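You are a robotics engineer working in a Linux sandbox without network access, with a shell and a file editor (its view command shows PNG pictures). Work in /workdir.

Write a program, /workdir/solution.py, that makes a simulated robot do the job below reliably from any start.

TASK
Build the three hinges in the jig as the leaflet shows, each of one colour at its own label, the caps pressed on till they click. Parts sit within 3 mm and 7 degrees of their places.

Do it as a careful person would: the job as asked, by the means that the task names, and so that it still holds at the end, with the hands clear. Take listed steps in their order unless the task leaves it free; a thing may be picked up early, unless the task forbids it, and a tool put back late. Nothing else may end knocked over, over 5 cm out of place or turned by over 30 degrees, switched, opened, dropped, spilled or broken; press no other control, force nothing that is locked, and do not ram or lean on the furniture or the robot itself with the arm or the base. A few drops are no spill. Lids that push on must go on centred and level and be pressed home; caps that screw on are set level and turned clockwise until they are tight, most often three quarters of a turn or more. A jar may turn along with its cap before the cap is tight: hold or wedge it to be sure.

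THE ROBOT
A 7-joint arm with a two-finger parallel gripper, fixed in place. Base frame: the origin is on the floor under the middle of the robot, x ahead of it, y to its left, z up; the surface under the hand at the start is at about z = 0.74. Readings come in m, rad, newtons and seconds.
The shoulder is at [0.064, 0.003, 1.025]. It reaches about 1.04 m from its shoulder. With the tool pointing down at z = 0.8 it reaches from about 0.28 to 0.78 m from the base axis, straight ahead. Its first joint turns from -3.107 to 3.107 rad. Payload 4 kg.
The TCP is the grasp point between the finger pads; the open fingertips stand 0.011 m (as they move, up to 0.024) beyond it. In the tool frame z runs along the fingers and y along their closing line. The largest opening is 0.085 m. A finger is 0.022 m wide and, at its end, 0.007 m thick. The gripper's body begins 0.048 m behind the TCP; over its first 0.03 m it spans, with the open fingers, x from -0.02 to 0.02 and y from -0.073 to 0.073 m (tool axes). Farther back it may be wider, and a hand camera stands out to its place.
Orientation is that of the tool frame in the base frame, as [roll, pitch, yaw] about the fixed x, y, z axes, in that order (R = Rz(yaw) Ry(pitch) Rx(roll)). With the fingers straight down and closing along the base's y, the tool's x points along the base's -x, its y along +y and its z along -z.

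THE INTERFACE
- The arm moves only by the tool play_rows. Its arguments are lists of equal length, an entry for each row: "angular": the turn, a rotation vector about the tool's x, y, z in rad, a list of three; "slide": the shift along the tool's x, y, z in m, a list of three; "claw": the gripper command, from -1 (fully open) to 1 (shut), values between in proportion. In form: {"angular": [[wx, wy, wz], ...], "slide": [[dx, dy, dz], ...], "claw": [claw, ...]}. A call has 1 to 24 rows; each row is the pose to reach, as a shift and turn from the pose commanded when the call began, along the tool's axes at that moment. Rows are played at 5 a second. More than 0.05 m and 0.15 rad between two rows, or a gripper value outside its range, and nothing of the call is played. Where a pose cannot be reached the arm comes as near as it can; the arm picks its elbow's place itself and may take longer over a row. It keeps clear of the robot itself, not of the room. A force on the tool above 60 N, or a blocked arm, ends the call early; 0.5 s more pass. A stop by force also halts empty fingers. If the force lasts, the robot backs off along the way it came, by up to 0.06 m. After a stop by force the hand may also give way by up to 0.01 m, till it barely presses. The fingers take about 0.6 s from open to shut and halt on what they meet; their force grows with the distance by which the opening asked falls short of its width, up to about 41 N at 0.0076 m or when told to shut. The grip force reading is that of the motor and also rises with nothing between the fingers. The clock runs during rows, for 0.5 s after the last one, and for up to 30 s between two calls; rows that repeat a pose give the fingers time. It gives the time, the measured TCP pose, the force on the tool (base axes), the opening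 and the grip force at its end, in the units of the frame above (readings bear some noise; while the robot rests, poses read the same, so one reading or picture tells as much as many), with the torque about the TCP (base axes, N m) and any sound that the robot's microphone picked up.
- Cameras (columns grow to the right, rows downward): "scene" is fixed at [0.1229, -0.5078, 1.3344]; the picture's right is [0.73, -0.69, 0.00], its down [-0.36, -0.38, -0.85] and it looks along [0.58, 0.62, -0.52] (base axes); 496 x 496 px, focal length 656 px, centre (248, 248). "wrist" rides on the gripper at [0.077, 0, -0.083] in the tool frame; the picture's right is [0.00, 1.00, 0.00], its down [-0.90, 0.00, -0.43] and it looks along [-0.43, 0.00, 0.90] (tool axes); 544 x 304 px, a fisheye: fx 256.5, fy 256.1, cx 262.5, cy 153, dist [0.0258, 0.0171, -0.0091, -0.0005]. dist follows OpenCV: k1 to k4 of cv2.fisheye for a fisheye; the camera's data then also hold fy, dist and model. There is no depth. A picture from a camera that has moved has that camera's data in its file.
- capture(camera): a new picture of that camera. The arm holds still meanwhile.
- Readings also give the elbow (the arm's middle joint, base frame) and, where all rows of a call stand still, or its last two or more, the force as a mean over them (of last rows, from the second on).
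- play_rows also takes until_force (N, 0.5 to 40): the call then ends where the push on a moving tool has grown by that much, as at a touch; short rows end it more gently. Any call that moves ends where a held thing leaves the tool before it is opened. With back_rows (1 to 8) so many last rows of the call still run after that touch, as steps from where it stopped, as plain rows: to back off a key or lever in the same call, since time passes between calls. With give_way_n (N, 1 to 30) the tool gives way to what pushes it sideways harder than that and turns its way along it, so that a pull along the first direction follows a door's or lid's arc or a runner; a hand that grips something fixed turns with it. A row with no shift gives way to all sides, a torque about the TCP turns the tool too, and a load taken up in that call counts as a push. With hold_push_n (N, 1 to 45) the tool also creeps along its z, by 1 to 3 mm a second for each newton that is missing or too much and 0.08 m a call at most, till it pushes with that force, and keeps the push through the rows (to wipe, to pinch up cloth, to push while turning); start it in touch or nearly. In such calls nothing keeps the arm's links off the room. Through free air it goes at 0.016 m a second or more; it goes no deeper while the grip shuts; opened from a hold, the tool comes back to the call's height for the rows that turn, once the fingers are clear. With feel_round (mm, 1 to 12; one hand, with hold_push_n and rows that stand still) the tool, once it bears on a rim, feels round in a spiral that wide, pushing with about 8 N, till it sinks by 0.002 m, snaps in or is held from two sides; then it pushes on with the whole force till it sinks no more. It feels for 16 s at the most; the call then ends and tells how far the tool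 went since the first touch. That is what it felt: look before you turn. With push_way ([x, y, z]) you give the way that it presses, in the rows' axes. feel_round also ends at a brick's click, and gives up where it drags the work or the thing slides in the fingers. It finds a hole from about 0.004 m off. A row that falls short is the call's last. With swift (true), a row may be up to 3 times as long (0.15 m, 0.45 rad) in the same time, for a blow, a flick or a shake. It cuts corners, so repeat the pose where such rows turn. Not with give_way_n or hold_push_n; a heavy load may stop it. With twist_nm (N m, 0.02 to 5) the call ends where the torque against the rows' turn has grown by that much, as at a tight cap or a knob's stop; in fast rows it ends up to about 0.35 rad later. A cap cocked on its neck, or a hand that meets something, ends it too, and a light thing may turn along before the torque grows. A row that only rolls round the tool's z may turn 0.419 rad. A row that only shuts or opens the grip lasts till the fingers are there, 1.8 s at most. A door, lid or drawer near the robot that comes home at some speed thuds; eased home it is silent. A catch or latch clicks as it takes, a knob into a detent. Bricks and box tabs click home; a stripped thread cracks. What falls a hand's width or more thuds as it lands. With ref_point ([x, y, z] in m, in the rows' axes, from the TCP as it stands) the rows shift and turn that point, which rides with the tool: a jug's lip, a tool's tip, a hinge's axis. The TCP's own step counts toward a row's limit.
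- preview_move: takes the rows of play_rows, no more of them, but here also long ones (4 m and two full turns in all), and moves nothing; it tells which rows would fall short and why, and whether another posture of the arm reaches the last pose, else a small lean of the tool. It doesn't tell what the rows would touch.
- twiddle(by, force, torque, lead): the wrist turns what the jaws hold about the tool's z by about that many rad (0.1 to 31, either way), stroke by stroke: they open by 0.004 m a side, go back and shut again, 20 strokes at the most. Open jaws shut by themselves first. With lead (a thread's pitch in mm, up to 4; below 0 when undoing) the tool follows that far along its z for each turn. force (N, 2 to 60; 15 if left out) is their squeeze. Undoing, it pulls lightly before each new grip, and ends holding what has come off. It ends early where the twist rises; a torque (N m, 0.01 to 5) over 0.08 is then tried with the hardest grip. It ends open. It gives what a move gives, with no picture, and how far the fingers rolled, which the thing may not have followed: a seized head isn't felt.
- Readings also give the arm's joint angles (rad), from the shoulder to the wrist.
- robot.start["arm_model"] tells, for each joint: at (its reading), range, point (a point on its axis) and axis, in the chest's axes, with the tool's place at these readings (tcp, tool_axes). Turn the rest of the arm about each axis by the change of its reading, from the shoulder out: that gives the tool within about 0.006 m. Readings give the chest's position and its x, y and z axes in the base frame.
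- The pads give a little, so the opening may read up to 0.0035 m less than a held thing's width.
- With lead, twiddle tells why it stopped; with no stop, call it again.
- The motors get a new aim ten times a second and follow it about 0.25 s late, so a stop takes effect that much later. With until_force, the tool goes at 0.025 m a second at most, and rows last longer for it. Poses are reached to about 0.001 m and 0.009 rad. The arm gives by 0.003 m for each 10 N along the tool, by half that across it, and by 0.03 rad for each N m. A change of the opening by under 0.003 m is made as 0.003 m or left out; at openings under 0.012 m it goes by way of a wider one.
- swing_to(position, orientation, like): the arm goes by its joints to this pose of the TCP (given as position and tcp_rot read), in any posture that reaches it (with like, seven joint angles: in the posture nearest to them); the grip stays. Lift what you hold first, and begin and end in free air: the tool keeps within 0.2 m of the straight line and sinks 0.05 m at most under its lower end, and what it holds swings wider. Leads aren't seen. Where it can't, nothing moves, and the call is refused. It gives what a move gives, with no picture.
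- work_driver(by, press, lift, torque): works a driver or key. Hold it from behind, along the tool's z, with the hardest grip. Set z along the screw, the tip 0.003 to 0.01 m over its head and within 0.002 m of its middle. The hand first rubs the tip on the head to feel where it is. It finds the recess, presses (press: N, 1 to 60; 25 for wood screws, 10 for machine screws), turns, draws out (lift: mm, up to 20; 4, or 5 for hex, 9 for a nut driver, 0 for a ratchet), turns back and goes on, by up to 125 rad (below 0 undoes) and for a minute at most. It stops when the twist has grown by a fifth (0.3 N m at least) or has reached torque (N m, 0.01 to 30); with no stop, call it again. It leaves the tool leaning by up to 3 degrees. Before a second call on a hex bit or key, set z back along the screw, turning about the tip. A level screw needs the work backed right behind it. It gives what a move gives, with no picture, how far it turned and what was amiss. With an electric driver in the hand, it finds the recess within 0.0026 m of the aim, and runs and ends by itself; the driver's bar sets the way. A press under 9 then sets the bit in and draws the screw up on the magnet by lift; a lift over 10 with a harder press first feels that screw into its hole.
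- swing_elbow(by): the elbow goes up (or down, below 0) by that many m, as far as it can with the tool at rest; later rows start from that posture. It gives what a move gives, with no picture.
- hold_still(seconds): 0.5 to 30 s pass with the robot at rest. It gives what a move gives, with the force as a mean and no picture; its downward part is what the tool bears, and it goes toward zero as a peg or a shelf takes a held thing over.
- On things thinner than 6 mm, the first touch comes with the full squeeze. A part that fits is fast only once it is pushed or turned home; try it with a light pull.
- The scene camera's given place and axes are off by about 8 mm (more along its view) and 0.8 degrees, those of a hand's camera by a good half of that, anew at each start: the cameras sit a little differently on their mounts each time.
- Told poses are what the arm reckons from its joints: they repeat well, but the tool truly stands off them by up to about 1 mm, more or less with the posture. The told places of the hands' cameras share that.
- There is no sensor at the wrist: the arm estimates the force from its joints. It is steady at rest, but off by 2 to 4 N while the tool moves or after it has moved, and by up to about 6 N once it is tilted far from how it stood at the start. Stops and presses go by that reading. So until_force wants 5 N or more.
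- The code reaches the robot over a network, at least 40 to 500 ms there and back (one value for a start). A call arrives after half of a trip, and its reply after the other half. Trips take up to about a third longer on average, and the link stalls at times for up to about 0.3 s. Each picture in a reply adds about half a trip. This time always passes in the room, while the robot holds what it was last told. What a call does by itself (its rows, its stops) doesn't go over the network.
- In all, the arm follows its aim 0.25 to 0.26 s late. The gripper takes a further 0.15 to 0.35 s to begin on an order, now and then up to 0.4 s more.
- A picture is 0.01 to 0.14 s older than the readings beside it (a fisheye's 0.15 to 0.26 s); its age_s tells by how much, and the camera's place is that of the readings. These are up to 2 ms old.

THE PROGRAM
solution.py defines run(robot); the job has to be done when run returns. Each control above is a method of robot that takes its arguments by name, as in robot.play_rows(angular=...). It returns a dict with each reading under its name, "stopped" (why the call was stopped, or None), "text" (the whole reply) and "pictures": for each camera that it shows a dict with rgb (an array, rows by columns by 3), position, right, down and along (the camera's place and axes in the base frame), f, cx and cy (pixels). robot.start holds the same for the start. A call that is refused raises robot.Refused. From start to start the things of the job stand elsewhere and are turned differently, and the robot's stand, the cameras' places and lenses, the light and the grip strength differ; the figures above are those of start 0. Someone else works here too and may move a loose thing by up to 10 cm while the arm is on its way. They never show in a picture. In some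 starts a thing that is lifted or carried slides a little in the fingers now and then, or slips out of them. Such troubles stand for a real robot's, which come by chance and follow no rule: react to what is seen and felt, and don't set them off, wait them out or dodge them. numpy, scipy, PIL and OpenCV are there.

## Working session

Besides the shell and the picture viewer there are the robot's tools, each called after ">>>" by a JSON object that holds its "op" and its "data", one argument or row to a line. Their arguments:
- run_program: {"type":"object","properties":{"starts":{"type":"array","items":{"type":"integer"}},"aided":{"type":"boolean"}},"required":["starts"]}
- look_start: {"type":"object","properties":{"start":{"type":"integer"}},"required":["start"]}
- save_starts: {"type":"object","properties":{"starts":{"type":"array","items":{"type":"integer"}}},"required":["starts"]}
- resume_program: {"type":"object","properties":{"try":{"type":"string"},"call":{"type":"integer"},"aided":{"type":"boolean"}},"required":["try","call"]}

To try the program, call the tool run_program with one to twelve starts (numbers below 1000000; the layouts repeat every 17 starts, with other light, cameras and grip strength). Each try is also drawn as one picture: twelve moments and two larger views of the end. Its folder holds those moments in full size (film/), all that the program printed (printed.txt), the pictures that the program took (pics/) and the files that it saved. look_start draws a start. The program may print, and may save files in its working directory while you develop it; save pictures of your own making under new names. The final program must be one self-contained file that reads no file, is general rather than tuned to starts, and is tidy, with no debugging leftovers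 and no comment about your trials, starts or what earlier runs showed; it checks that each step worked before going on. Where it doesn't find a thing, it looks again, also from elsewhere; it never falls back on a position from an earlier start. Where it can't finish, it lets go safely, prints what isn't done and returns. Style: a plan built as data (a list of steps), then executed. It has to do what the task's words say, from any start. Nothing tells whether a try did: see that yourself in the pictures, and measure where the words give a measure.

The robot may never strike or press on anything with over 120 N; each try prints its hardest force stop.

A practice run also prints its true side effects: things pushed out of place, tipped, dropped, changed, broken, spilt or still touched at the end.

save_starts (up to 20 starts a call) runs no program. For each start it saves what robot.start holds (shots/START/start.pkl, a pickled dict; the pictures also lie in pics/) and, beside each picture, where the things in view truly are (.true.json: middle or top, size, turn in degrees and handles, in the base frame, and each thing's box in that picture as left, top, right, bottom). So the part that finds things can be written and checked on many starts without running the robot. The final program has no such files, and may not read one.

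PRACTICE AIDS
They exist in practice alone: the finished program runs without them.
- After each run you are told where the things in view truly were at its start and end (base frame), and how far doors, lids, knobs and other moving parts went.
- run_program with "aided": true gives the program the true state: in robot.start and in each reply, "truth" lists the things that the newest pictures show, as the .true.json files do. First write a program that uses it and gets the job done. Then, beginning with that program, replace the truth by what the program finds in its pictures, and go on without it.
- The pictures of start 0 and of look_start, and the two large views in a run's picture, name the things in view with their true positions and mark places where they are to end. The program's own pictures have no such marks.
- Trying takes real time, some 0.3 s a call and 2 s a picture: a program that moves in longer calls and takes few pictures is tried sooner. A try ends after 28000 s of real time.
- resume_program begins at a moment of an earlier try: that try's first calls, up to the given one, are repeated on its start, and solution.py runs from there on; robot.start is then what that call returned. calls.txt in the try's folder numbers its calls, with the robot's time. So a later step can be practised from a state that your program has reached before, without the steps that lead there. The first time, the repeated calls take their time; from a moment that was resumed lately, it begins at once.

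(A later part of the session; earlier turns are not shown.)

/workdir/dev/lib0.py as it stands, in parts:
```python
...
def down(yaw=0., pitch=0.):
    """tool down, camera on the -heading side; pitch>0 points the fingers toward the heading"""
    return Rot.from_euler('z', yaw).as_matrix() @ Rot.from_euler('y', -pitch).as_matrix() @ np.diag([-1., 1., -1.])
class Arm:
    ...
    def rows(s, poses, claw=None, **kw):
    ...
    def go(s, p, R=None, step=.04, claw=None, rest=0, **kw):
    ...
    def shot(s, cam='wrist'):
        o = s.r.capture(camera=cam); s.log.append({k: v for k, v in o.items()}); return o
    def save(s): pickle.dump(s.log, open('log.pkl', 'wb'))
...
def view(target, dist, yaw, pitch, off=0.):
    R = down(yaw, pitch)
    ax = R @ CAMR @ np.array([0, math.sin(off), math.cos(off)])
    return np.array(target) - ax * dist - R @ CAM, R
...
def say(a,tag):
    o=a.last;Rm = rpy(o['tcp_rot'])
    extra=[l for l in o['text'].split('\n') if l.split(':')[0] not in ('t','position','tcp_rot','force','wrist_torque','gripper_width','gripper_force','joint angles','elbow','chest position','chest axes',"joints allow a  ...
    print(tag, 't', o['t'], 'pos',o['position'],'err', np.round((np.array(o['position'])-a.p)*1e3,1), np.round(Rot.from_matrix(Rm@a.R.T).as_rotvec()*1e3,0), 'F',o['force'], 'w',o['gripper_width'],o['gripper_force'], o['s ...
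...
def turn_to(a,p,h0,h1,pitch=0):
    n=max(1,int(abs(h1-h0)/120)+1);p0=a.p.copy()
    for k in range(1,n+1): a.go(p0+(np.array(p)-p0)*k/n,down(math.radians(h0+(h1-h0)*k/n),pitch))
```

View /workdir/tmp/a.png

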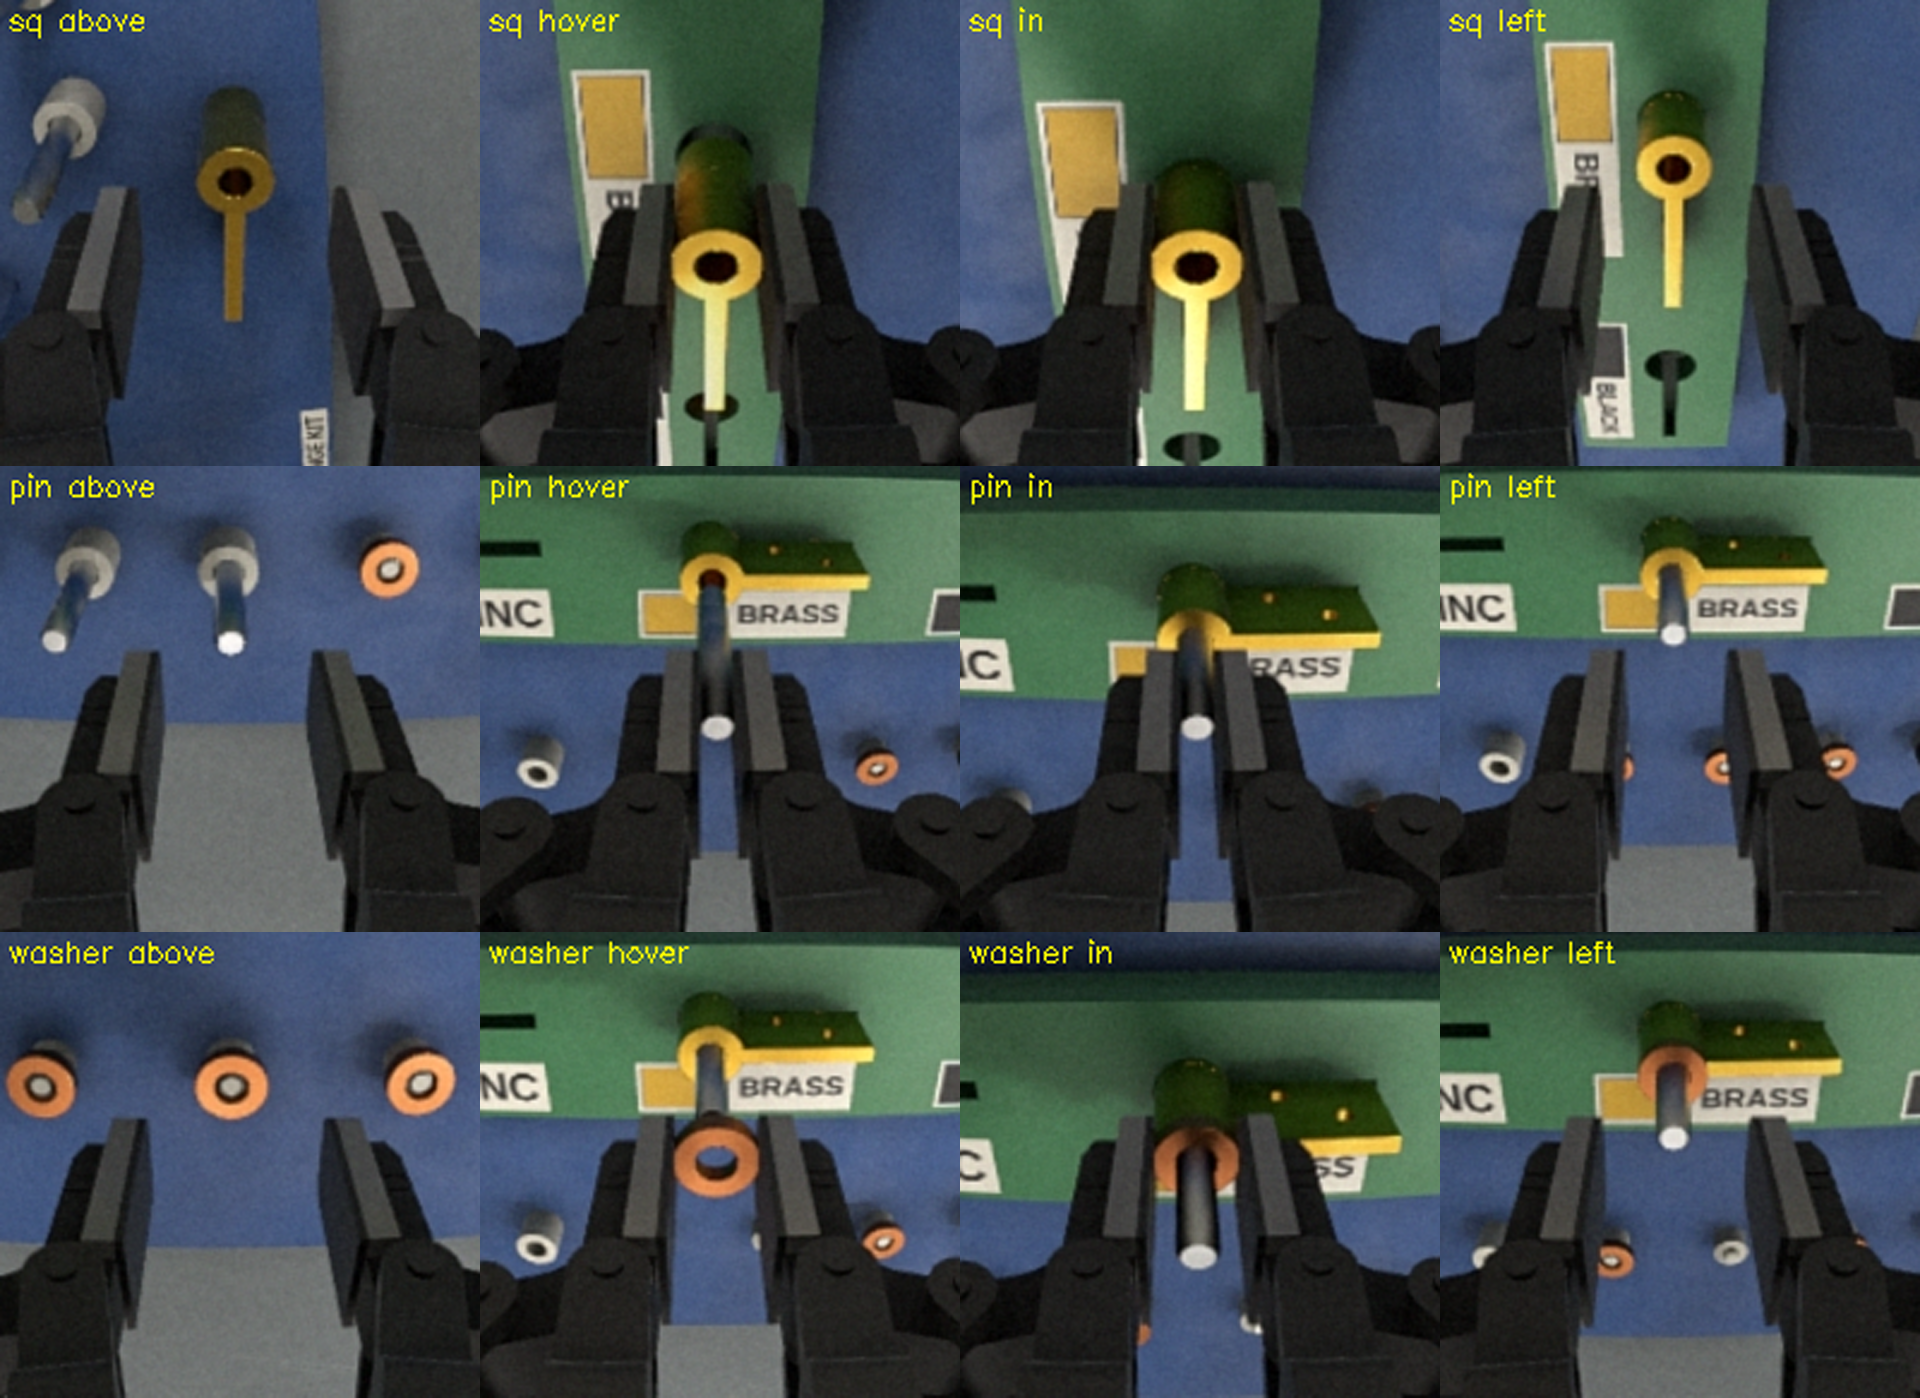

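View /workdir/tmp/b.png

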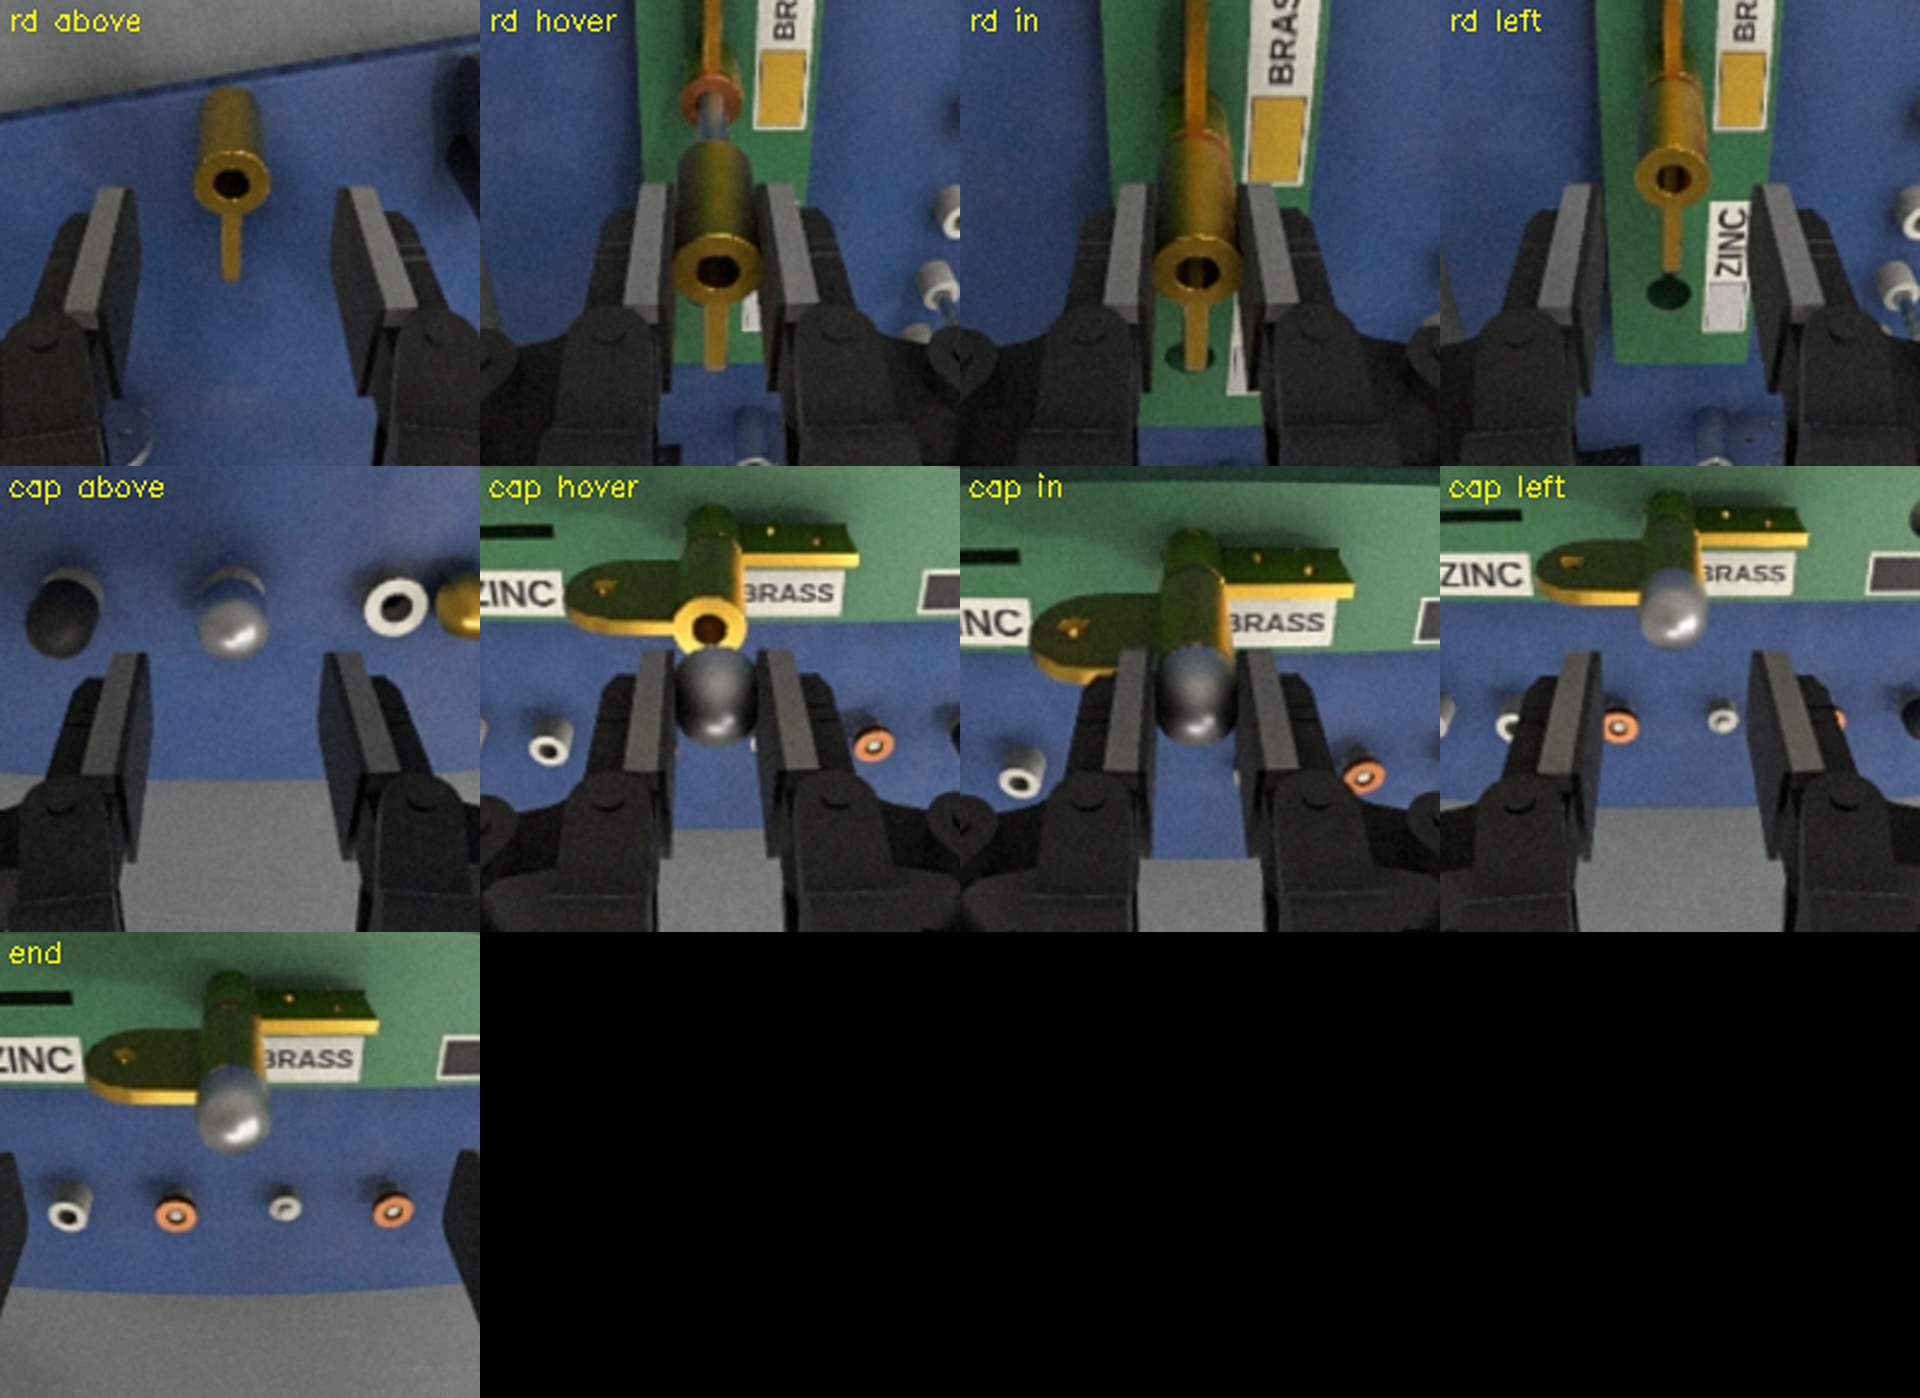

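```bash
cd /workdir; grep -n -E " (19[0-9]|20[0-9])\.[0-9] s" runs/005_start0/calls.txt; cat dev/lib0.py > solution.py; cat >> solution.py <<'E'
def run(robot):
    a = Arm(robot); a.claw=1
    say(a,'start')
    p=a.p.copy();R=a.R.copy()
    for f in (10,20,28,36,44):
        o=a.rows([(a.p,a.R)]*10,hold_push_n=f); a.p,a.R=p,R; say(a,'push %d'%f)
    o=a.rows([(a.p,a.R)]*2); say(a,'rest')
    o=a.rows([(a.p,a.R)]*2); say(a,'rest')
    o=a.shot();print([(t['name'],t['centre'],t['yaw'],t['tilt'],t['foot_top_z']) for t in o['truth'] if abs(t['centre'][0]-.695)<.02 and abs(t['centre'][1]-.13)<.05])
    a.save()
E
```

```text
115:115 191.2 s play_rows
116:116 192.5 s play_rows
117:117 193.8 s play_rows
118:118 194.3 s capture
119:119 197.1 s play_rows
120:120 198.8 s play_rows
121:121 199.2 s capture
122:122 201.5 s play_rows
123:123 203.4 s play_rows
124:124 203.9 s capture
125:125 206.2 s play_rows
126:126 209.3 s play_rows
```

>>> {"op": "resume_program", "data": {
  "try": "runs/005_start0",
  "call": 120,
  "aided": true
}}

```text
start 0: the program ran to its end; ended at 217 s after 8 calls; force stops 0; side effects: hinge cap0 is still touched; hinge upper1 is still touched; picture: runs/006_start0/film.png
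truly, at the start (base frame, m): hinge jig middle [0.69, 0.13, 0.761], turned -90.0 degrees; square hinge leaf middle [0.654, 0.352, 0.768], turned 174.0 degrees; hinge pin middle [0.59, 0.29, 0.776], turned -90.0 degrees; bearing washer middle [0.59, 0.158, 0.761], turned -90.0 degrees; round hinge leaf middle [0.717, -0.12, 0.768], turned -180.0 degrees; square hinge leaf middle [0.548, 0.316, 0.768], turned 83.0 degrees; hinge pin middle [0.59, 0.248, 0.776], turned -90.0 degrees; bearing washer middle [0.59, 0.11, 0.761], turned -90.0 degrees; round hinge leaf middle [0.645, -0.226, 0.768], turned 80.0 degrees; square hinge leaf middle [0.737, 0.391, 0.768], turned -162.0 degrees; hinge pin middle [0.59, 0.206, 0.776], turned -90.0 degrees; bearing washer middle [0.59, 0.062, 0.761], turned -90.0 degrees; round hinge leaf middle [0.573, -0.23, 0.768], turned -84.0 degrees; hinge cap middle [0.59, -0.029, 0.762], turned -90.0 degrees; hinge cap middle [0.591, -0.095, 0.759], turned 4.0 degrees; hinge cap middle [0.59, 0.014, 0.762], turned -90.0 degrees
truly, at the end (base frame, m): hinge jig middle [0.69, 0.13, 0.761], turned -90.0 degrees; square hinge leaf middle [0.654, 0.352, 0.768], turned 174.0 degrees; hinge pin middle [0.59, 0.29, 0.776], turned -90.0 degrees; bearing washer middle [0.59, 0.158, 0.761], turned -90.0 degrees; round hinge leaf middle [0.718, -0.12, 0.768], turned -180.0 degrees; square hinge leaf middle [0.697, 0.117, 0.779], turned -90.0 degrees; hinge pin middle [0.59, 0.248, 0.776], turned -90.0 degrees; bearing washer middle [0.699, 0.136, 0.799], turned -90.0 degrees; round hinge leaf middle [0.702, 0.152, 0.818], turned 90.0 degrees; square hinge leaf middle [0.737, 0.391, 0.768], turned -162.0 degrees; bearing washer middle [0.59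, 0.062, 0.761], turned -90.0 degrees; round hinge leaf middle [0.573, -0.23, 0.768], turned -84.0 degrees; hinge cap middle [0.705, 0.137, 0.841], turned -89.0 degrees; hinge cap middle [0.591, -0.095, 0.759], turned 4.0 degrees; hinge cap middle [0.59, 0.014, 0.762], turned -90.0 degrees; hinge kit board middle [0.66, 0.13, 0.753], turned -90.0 degrees
start t 198.8 pos [0.6964, 0.1348, 0.864] err [0. 0. 0.] [0. 0. 0.] F [-1.4, -0.8, 0.9] w 0.018 40.8 None []
push 10 t 201.7 pos [0.6964, 0.1349, 0.8637] err [ 0.   0.1 -0.3] [ 2. -5.  0.] F [-2.3, -1.3, 9.4] w 0.018 40.4 None []
push 20 t 204.7 pos [0.6987, 0.1356, 0.8634] err [ 2.3  0.8 -0.6] [  3. -13.   0.] F [-4.0, -2.1, 20.4] w 0.018 40.7 None []
push 28 t 207.7 pos [0.7005, 0.1354, 0.8609] err [ 4.1  0.6 -3.1] [  5. -22.   0.] F [-3.6, -2.4, 27.6] w 0.018 40.3 None ['heard: snap']
push 36 t 210.7 pos [0.702, 0.1367, 0.8606] err [ 5.6  1.9 -3.4] [  7. -27.   0.] F [-4.1, -2.5, 34.9] w 0.018 41.0 None []
push 44 t 213.6 pos [0.7038, 0.137, 0.8604] err [ 7.4  2.2 -3.6] [ 11. -33.   2.] F [-5.5, -2.4, 44.2] w 0.018 40.8 None []
rest t 214.9 pos [0.704, 0.1369, 0.8603] err [ 7.6  2.1 -3.7] [ 11. -33.   0.] F [-5.3, -2.6, 44.1] w 0.018 40.9 None []
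rest t 216.3 pos [0.704, 0.1369, 0.8603] err [ 7.6  2.1 -3.7] [ 10. -35.   0.] F [-5.3, -2.5, 44.1] w 0.018 40.6 None []
[('hinge jig', [0.69, 0.13, 0.761], -90.0, 0, [0.75, 0.772]), ('square hinge leaf', [0.697, 0.117, 0.779], -90.0, 5, [0.759, 0.798]), ('bearing washer', [0.699, 0.136, 0.799], -90.0, 7, [0.795, 0.802]), ('round hinge leaf', [0.702, 0.152, 0.818], 90.0, 7, [0.798, 0.838]), ('hinge pin', [0.7, 0.136, 0.801], -89.0, 7, [0.774, 0.828]), ('hinge cap', [0.705, 0.137, 0.841], -89.0, 7, [0.828, 0.854])]
```

```bash
cd /workdir; cat runs/006*/printed.txt | cut -c1-600
```

```text
start t 198.8 pos [0.6964, 0.1348, 0.864] err [0. 0. 0.] [0. 0. 0.] F [-1.4, -0.8, 0.9] w 0.018 40.8 None []
push 10 t 201.7 pos [0.6964, 0.1349, 0.8637] err [ 0.   0.1 -0.3] [ 2. -5.  0.] F [-2.3, -1.3, 9.4] w 0.018 40.4 None []
push 20 t 204.7 pos [0.6987, 0.1356, 0.8634] err [ 2.3  0.8 -0.6] [  3. -13.   0.] F [-4.0, -2.1, 20.4] w 0.018 40.7 None []
push 28 t 207.7 pos [0.7005, 0.1354, 0.8609] err [ 4.1  0.6 -3.1] [  5. -22.   0.] F [-3.6, -2.4, 27.6] w 0.018 40.3 None ['heard: snap']
push 36 t 210.7 pos [0.702, 0.1367, 0.8606] err [ 5.6  1.9 -3.4] [  7. -27.   0.] F [-4.1, -2.5, 34.9] w 0.018 41.0 None []
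push 44 t 213.6 pos [0.7038, 0.137, 0.8604] err [ 7.4  2.2 -3.6] [ 11. -33.   2.] F [-5.5, -2.4, 44.2] w 0.018 40.8 None []
rest t 214.9 pos [0.704, 0.1369, 0.8603] err [ 7.6  2.1 -3.7] [ 11. -33.   0.] F [-5.3, -2.6, 44.1] w 0.018 40.9 None []
rest t 216.3 pos [0.704, 0.1369, 0.8603] err [ 7.6  2.1 -3.7] [ 10. -35.   0.] F [-5.3, -2.5, 44.1] w 0.018 40.6 None []
[('hinge jig', [0.69, 0.13, 0.761], -90.0, 0, [0.75, 0.772]), ('square hinge leaf', [0.697, 0.117, 0.779], -90.0, 5, [0.759, 0.798]), ('bearing washer', [0.699, 0.136, 0.799], -90.0, 7, [0.795, 0.802]), ('round hinge leaf', [0.702, 0.152, 0.818], 90.0, 7, [0.798, 0.838]), ('hinge pin', [0.7, 0.136, 0.801], -89.0, 7, [0.774, 0.828]), ('hinge cap', [0.705, 0.137, 0.841], -89.0, 7, [0.828, 0.854])]
```

```bash
cd /workdir; cat dev/lib0.py > solution.py; cat >> solution.py <<'E'
def run(robot):
    a = Arm(robot)
    T=robot.start['truth']
    p=np.array([.5,0.05,1.03]); R=down(math.pi)
    a.last = robot.swing_to(position=p.tolist(), orientation=Rot.from_matrix(R).as_euler('xyz').tolist(), like=[0.1,.5,0,1.4,0,1.25,0])
    a.p,a.R=p,R
    H=[180]
    def see(t,h,pit,d=.165):
        p,R=view(t,d,math.radians(h),math.radians(pit),off=.12)
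        a.go([a.p[0],a.p[1],.93]); a.go(a.p,down(math.radians(H[0])))
        turn_to(a,[min(p[0],.68),p[1],.93],H[0],h);H[0]=h
        a.go(p+[0,0,.04],R);a.go(p,R,rest=1);say(a,'');a.shot()
    for t in T:
        if 'leaf' in t['name'] and t['tilt']>45:
            c=t['centre']
            if c[0]>.7:
                see(c,180,-25);see(c,180,-50);see(c,180,-75,.19)
            else:
                see(c,180,-25);see(c,180,20);see(c,180,-65,.19);see(c,30,25);see(c,90,10)
    for t in T:
        if 'leaf' in t['name'] and t['tilt']<45 and t['centre'][0]<.65:
            c=t['centre']
            for h in (t['yaw']+90,t['yaw']-90):
                h%=360
                if 25<h<335: see(c,h,25,.17)
    a.save()
E
```

```text
(no output)
```

>>> {"op": "run_program", "data": {
  "starts": [6,7,16],
  "aided": true
}}

```text
start 6: the program ran to its end; ended at 86 s after 51 calls; force stops 0; side effects: hinges board is still touched; picture: runs/007_start6/film.png
truly, at the start (base frame, m): hinge jig middle [0.64, 0.03, 0.761], turned -90.0 degrees; square hinge leaf middle [0.6, 0.311, 0.768], turned 157.0 degrees; hinge pin middle [0.54, 0.19, 0.776], turned -90.0 degrees; bearing washer middle [0.54, 0.058, 0.761], turned -90.0 degrees; round hinge leaf middle [0.783, -0.241, 0.746], turned 93.0 degrees; square hinge leaf middle [0.514, 0.313, 0.768], turned -6.0 degrees; hinge pin middle [0.54, 0.148, 0.776], turned -90.0 degrees; bearing washer middle [0.54, 0.01, 0.761], turned -90.0 degrees; round hinge leaf middle [0.66, -0.3, 0.768], turned -139.0 degrees; square hinge leaf middle [0.708, 0.254, 0.768], turned 35.0 degrees; hinge pin middle [0.54, 0.106, 0.776], turned -90.0 degrees; bearing washer middle [0.54, -0.038, 0.761], turned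 -90.0 degrees; round hinge leaf middle [0.519, -0.319, 0.768], turned -106.0 degrees; hinge cap middle [0.54, -0.129, 0.762], turned -90.0 degrees; hinge cap middle [0.54, -0.172, 0.762], turned -90.0 degrees; hinge cap middle [0.54, -0.086, 0.762], turned -90.0 degrees
truly, at the end (base frame, m): hinge jig middle [0.64, 0.03, 0.761], turned -90.0 degrees; square hinge leaf middle [0.601, 0.311, 0.768], turned 157.0 degrees; hinge pin middle [0.54, 0.19, 0.776], turned -90.0 degrees; bearing washer middle [0.54, 0.058, 0.761], turned -90.0 degrees; round hinge leaf middle [0.783, -0.241, 0.746], turned 93.0 degrees; square hinge leaf middle [0.514, 0.313, 0.768], turned -6.0 degrees; hinge pin middle [0.54, 0.148, 0.776], turned -90.0 degrees; bearing washer middle [0.54, 0.01, 0.761], turned -90.0 degrees; round hinge leaf middle [0.66, -0.3, 0.768], turned -139.0 degrees; square hinge leaf middle [0.708, 0.254, 0.768], turned 35.0 degrees; hinge pin middle [0.54, 0.106, 0.776], turned -90.0 degrees; bearing washer middle [0.54, -0.038, 0.761], turned -90.0 degrees; round hinge leaf middle [0.519, -0.319, 0.768], turned -106.0 degrees; hinge cap middle [0.54, -0.129, 0.762], turned -90.0 degrees; hinge cap middle [0.54, -0.172, 0.762], turned -90.0 degrees; hinge cap middle [0.54, -0.086, 0.762], turned -90.0 degrees
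 t 14.2 pos [0.7691, -0.2407, 0.8017] err [-0.3  0.3 -0.2] [-1.  3.  2.] F [-0.6, 1.4, -0.5] w 0.0852 0.1 None []
 t 23.3 pos [0.7665, -0.2405, 0.7881] err [19.5  0.5 -2.8] [  -2. -150.   -2.] F [-0.7, 2.1, -0.4] w 0.0852 0.0 None []
 t 33.2 pos [0.7351, -0.2411, 0.7908] err [20.6 -0.1  0.9] [  -1. -117.   -3.] F [-1.8, 3.4, 14.4] w 0.0852 0.1 None []
 t 45.0 pos [0.6315, 0.3473, 0.8017] err [ 16.5   1.1 -15.4] [  44. -170.    0.] F [-0.2, -0.7, -2.2] w 0.0852 0.1 None []
 t 58.0 pos [0.6049, 0.2779, 0.7756] err [ 19.9   2.1 -41.5] [  45. -167.    8.] F [0.7, 0.4, -1.0] w 0.0852 0.1 None []
 t 64.9 pos [0.5262, 0.2783, 0.7697] err [ 16.2   3.4 -47.4] [  51. -145.   12.] F [-7.5, -2.4, 16.2] w 0.0864 4.1 None []
 t 76.5 pos [0.5382, 0.3533, 0.7714] err [ 20.2   2.2 -45.7] [  43. -161.    8.] F [-3.5, -0.2, 6.0] w 0.0855 0.8 None []
 t 86.3 pos [0.5796, -0.3258, 0.7582] err [ 23.8   3.8 -58.9] [  56. -180.   10.] F [-14.3, 6.5, 23.8] w 0.0861 2.4 None []

start 7: the program ran to its end; ended at 91 s after 52 calls; force stops 0; side effects: none; picture: runs/007_start7/film.png
truly, at the start (base frame, m): hinge jig middle [0.69, 0.03, 0.761], turned -90.0 degrees; square hinge leaf middle [0.656, 0.311, 0.768], turned 169.0 degrees; hinge pin middle [0.59, 0.19, 0.776], turned -90.0 degrees; bearing washer middle [0.59, 0.058, 0.761], turned -90.0 degrees; round hinge leaf middle [0.79, -0.243, 0.768], turned 35.0 degrees; square hinge leaf middle [0.499, 0.258, 0.746], turned -90.0 degrees; hinge pin middle [0.59, 0.148, 0.776], turned -90.0 degrees; bearing washer middle [0.59, 0.01, 0.761], turned -90.0 degrees; round hinge leaf middle [0.646, -0.314, 0.768], turned 172.0 degrees; square hinge leaf middle [0.79, 0.27, 0.768], turned 0.0 degrees; hinge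 pin middle [0.59, 0.106, 0.776], turned -90.0 degrees; bearing washer middle [0.59, -0.038, 0.761], turned -90.0 degrees; round hinge leaf middle [0.556, -0.306, 0.768], turned -86.0 degrees; hinge cap middle [0.59, -0.129, 0.762], turned -90.0 degrees; hinge cap middle [0.585, -0.212, 0.759], turned -178.0 degrees; hinge cap middle [0.59, -0.086, 0.762], turned -90.0 degrees
truly, at the end (base frame, m): hinge jig middle [0.69, 0.03, 0.761], turned -90.0 degrees; square hinge leaf middle [0.656, 0.311, 0.768], turned 169.0 degrees; hinge pin middle [0.59, 0.19, 0.776], turned -90.0 degrees; bearing washer middle [0.59, 0.058, 0.761], turned -90.0 degrees; square hinge leaf middle [0.499, 0.258, 0.746], turned -90.0 degrees; hinge pin middle [0.59, 0.148, 0.776], turned -90.0 degrees; bearing washer middle [0.59, 0.01, 0.761], turned -90.0 degrees; round hinge leaf middle [0.646, -0.314, 0.768], turned 172.0 degrees; square hinge leaf middle [0.79, 0.27, 0.768], turned 0.0 degrees; hinge pin middle [0.59, 0.106, 0.776], turned -90.0 degrees; bearing washer middle [0.59, -0.038, 0.761], turned -90.0 degrees; round hinge leaf middle [0.556, -0.306, 0.768], turned -86.0 degrees; hinge cap middle [0.59, -0.129, 0.762], turned -90.0 degrees; hinge cap middle [0.585, -0.212, 0.759], turned -178.0 degrees; hinge cap middle [0.59, -0.086, 0.762], turned -90.0 degrees; yellow cloth middle [0.669, -0.502, 0.758], its own corners [[0.602, -0.436, 0.741], [0.566, -0.521, 0.761], [0.769, -0.531, 0.743], [0.704, -0.4, 0.741]], 34% lying open
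 t 15.4 pos [0.4853, 0.258, 0.802] err [-0.1  0.   0.1] [1. 3. 3.] F [2.6, -1.2, -0.3] w 0.0852 0.1 None []
 t 22.2 pos [0.5287, 0.2581, 0.7946] err [-0.2  0.1 -0.6] [-1.  4. -2.] F [0.4, -1.5, -1.3] w 0.0852 0.0 None []
 t 31.7 pos [0.4388, 0.2575, 0.8004] err [-0.3 -0.5 -0.7] [ 0. -4.  3.] F [2.0, 0.4, -1.0] w 0.0852 0.0 None []
 t 44.7 pos [0.47, 0.2405, 0.7924] err [ 0.5 -0.5  0. ] [0. 3. 1.] F [1.9, -0.2, 0.8] w 0.0852 0.1 None []
 t 52.7 pos [0.4992, 0.2373, 0.7994] err [ 0.2  0.2 -0.2] [-2. -0. -5.] F [1.5, 0.1, -0.1] w 0.0852 0.1 None []
 t 66.2 pos [0.6515, -0.2766, 0.8167] err [ 0.2 -0.5 -0.4] [-2. -1. -4.] F [0.1, -0.9, -3.9] w 0.0852 0.1 None []
 t 79.0 pos [0.6392, -0.3547, 0.8357] err [-1.5 -2.8 18.6] [-112.   15.   -4.] F [2.0, -0.3, 0.0] w 0.0852 0.0 None []
 t 90.8 pos [0.5906, -0.3114, 0.7832] err [ -3.6  -8.1 -33.9] [-116.    8.   -3.] F [-0.1, -0.3, -3.1] w 0.0852 0.0 None []

start 16: the program ran to its end; ended at 76 s after 44 calls; force stops 0; side effects: none; picture: runs/007_start16/film.png
truly, at the start (base frame, m): hinge jig middle [0.668, 0.006, 0.761], turned -70.0 degrees; square hinge leaf middle [0.576, 0.259, 0.768], turned 109.0 degrees; hinge pin middle [0.54, 0.19, 0.776], turned -90.0 degrees; bearing washer middle [0.54, 0.058, 0.761], turned -90.0 degrees; round hinge leaf middle [0.692, -0.23, 0.768], turned 82.0 degrees; square hinge leaf middle [0.466, 0.26, 0.752], turned 19.0 degrees; hinge pin middle [0.54, 0.148, 0.776], turned -90.0 degrees; bearing washer middle [0.54, 0.01, 0.761], turned -90.0 degrees; round hinge leaf middle [0.661, -0.332, 0.768], turned 165.0 degrees; square hinge leaf middle [0.691, 0.276, 0.768], turned -11.0 degrees; hinge pin middle [0.54, 0.106, 0.776], turned -90.0 degrees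; bearing washer middle [0.54, -0.038, 0.761], turned -90.0 degrees; round hinge leaf middle [0.501, -0.267, 0.768], turned 113.0 degrees; hinge cap middle [0.54, -0.129, 0.762], turned -90.0 degrees; hinge cap middle [0.563, -0.207, 0.759], turned 19.0 degrees; hinge cap middle [0.54, -0.086, 0.762], turned -90.0 degrees
truly, at the end (base frame, m): hinge jig middle [0.668, 0.006, 0.761], turned -70.0 degrees; square hinge leaf middle [0.576, 0.259, 0.768], turned 109.0 degrees; hinge pin middle [0.54, 0.19, 0.776], turned -90.0 degrees; bearing washer middle [0.54, 0.058, 0.761], turned -90.0 degrees; round hinge leaf middle [0.692, -0.23, 0.768], turned 82.0 degrees; square hinge leaf middle [0.466, 0.26, 0.752], turned 19.0 degrees; hinge pin middle [0.54, 0.148, 0.776], turned -90.0 degrees; bearing washer middle [0.54, 0.01, 0.761], turned -90.0 degrees; round hinge leaf middle [0.661, -0.332, 0.768], turned 165.0 degrees; square hinge leaf middle [0.691, 0.276, 0.768], turned -11.0 degrees; hinge pin middle [0.54, 0.106, 0.776], turned -90.0 degrees; bearing washer middle [0.54, -0.038, 0.761], turned -90.0 degrees; round hinge leaf middle [0.501, -0.267, 0.768], turned 113.0 degrees; hinge cap middle [0.54, -0.129, 0.762], turned -90.0 degrees; hinge cap middle [0.563, -0.207, 0.759], turned 19.0 degrees; hinge cap middle [0.54, -0.086, 0.762], turned -90.0 degrees
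 t 14.3 pos [0.4517, 0.2598, 0.8081] err [-0.7 -0.2  0.2] [-0. -1.  3.] F [1.3, -2.4, -0.3] w 0.0852 0.0 None []
 t 20.6 pos [0.4961, 0.2598, 0.8013] err [ 0.2 -0.2  0.1] [-3.  2.  1.] F [-0.1, 0.1, 0.7] w 0.0852 0.2 None []
 t 30.4 pos [0.4063, 0.2594, 0.8068] err [ 0.2 -0.6 -0.3] [-0. -4.  3.] F [0.7, -2.0, -0.6] w 0.0852 0.1 None []
 t 46.4 pos [0.4363, 0.2427, 0.7982] err [-0.2 -0.3 -0.2] [-3.  2.  1.] F [1.6, -0.7, 1.0] w 0.0852 0.1 None []
 t 54.6 pos [0.4656, 0.2391, 0.8056] err [-0.4  0.  -0. ] [2. 2. 0.] F [1.6, -2.0, 0.8] w 0.0852 0.0 None []
 t 63.9 pos [0.6154, 0.2728, 0.8322] err [ 3.2  1.3 15.1] [ 27. -84.   1.] F [-1.2, 0.4, 0.8] w 0.0852 0.1 None []
 t 75.9 pos [0.5533, -0.224, 0.8291] err [17.1 28.  12. ] [ 180. -439.  -17.] F [0.6, -1.7, 1.2] w 0.0852 0.0 None []
```

```bash
cd /workdir; ls; ls dev tmp runs; cat dev/lib0.py; cat dev/show.py
```

```text
dev
pics
runs
shots
solution.py
start0
tmp
dev:
g2.py
g3.py
lib0.py
m1.py
m2.py
meas.py
show.py

runs:
002_start12
003_start0
004_start0
005_start0
006_start0
007_start16
007_start6
007_start7

tmp:
a.png
a2.png
b.png
c.png
g.py
m1.pkl
m2.pkl
import numpy as np, pickle, math
from scipy.spatial.transform import Rotation as Rot
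def rpy(r): return Rot.from_euler('xyz', r).as_matrix()
def down(yaw=0., pitch=0.):
    """tool down, camera on the -heading side; pitch>0 points the fingers toward the heading"""
    return Rot.from_euler('z', yaw).as_matrix() @ Rot.from_euler('y', -pitch).as_matrix() @ np.diag([-1., 1., -1.])
class Arm:
    def __init__(s, robot):
        s.r = robot; s.last = robot.start; s.claw = -1.
        s.p = np.array(robot.start['position']); s.R = rpy(robot.start['tcp_rot']); s.log = []
    def rows(s, poses, claw=None, **kw):
        if claw is not None: s.claw = claw
        ang = [Rot.from_matrix(s.R.T @ R).as_rotvec().tolist() for p, R in poses]
        sl = [(s.R.T @ (p - s.p)).tolist() for p, R in poses]
        o = s.r.play_rows(angular=ang, slide=sl, claw=[s.claw] * len(poses), **kw)
        s.last = o
        if o['stopped']:
            s.p = np.array(o['position']); s.R = rpy(o['tcp_rot'])
        else:
            s.p, s.R = poses[-1]
        return o
    def go(s, p, R=None, step=.04, claw=None, rest=0, **kw):
        p = np.array(p, float); R = s.R if R is None else R
        w = Rot.from_matrix(s.R.T @ R).as_rotvec()
        n = max(1, math.ceil(np.linalg.norm(p - s.p) / step), math.ceil(np.linalg.norm(w) / .14))
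        P = [(s.p + (p - s.p) * k / n, s.R @ Rot.from_rotvec(w * k / n).as_matrix()) for k in range(1, n + 1)]
        P += [P[-1]] * rest
        for i in range(0, len(P), 24):
            o = s.rows(P[i:i + 24], claw, **kw)
            if o['stopped']: break
        return o
    def shot(s, cam='wrist'):
        o = s.r.capture(camera=cam); s.log.append({k: v for k, v in o.items()}); return o
    def save(s): pickle.dump(s.log, open('log.pkl', 'wb'))
CAM = np.array([.077, 0, -.083]); CAMR = np.array([[0, 1, 0], [-.903, 0, -.43], [-.43, 0, .903]]).T
def view(target, dist, yaw, pitch, off=0.):
    R = down(yaw, pitch)
    ax = R @ CAMR @ np.array([0, math.sin(off), math.cos(off)])
    return np.array(target) - ax * dist - R @ CAM, R
def claw_of(w): return float(np.clip(1-2*w/.085,-1,1))
def say(a,tag):
    o=a.last;Rm = rpy(o['tcp_rot'])
    extra=[l for l in o['text'].split('\n') if l.split(':')[0] not in ('t','position','tcp_rot','force','wrist_torque','gripper_width','gripper_force','joint angles','elbow','chest position','chest axes',"joints allow a turn about the tool's z of",'mean force')]
    print(tag, 't', o['t'], 'pos',o['position'],'err', np.round((np.array(o['position'])-a.p)*1e3,1), np.round(Rot.from_matrix(Rm@a.R.T).as_rotvec()*1e3,0), 'F',o['force'], 'w',o['gripper_width'],o['gripper_force'], o['stopped'],extra)
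def exact(a,p,R):
    a.go(p,R,rest=1)
    for i in range(3):
        e=np.array(a.last['position'])-p
        if np.linalg.norm(e[:2])<.00025: break
        a.go(a.p-e,rest=1)
def _shot(s,cam='wrist',tag=''):
    o=s.r.capture(camera=cam); s.log.append({**s.last,**o,'tag':tag,'cmd':(s.p.copy(),s.R.copy())}); return o
Arm.shot=_shot
def turn_to(a,p,h0,h1,pitch=0):
    n=max(1,int(abs(h1-h0)/120)+1);p0=a.p.copy()
    for k in range(1,n+1): a.go(p0+(np.array(p)-p0)*k/n,down(math.radians(h0+(h1-h0)*k/n),pitch))
import cv2,numpy as np,pickle,sys
def pics(run,cam='wrist'):
    L=pickle.load(open(run+'/log.pkl','rb'))
    return [o for o in L if cam in o['pictures']]
def sheet(ims,cols,scale,name):
    ims=[cv2.resize(np.ascontiguousarray(i[:,:,::-1]),None,fx=scale,fy=scale,interpolation=cv2.INTER_CUBIC) for i in ims]
    while len(ims)%cols: ims.append(ims[0]*0)
    cv2.imwrite(name,np.vstack([np.hstack(ims[i:i+cols]) for i in range(0,len(ims),cols)]))
```

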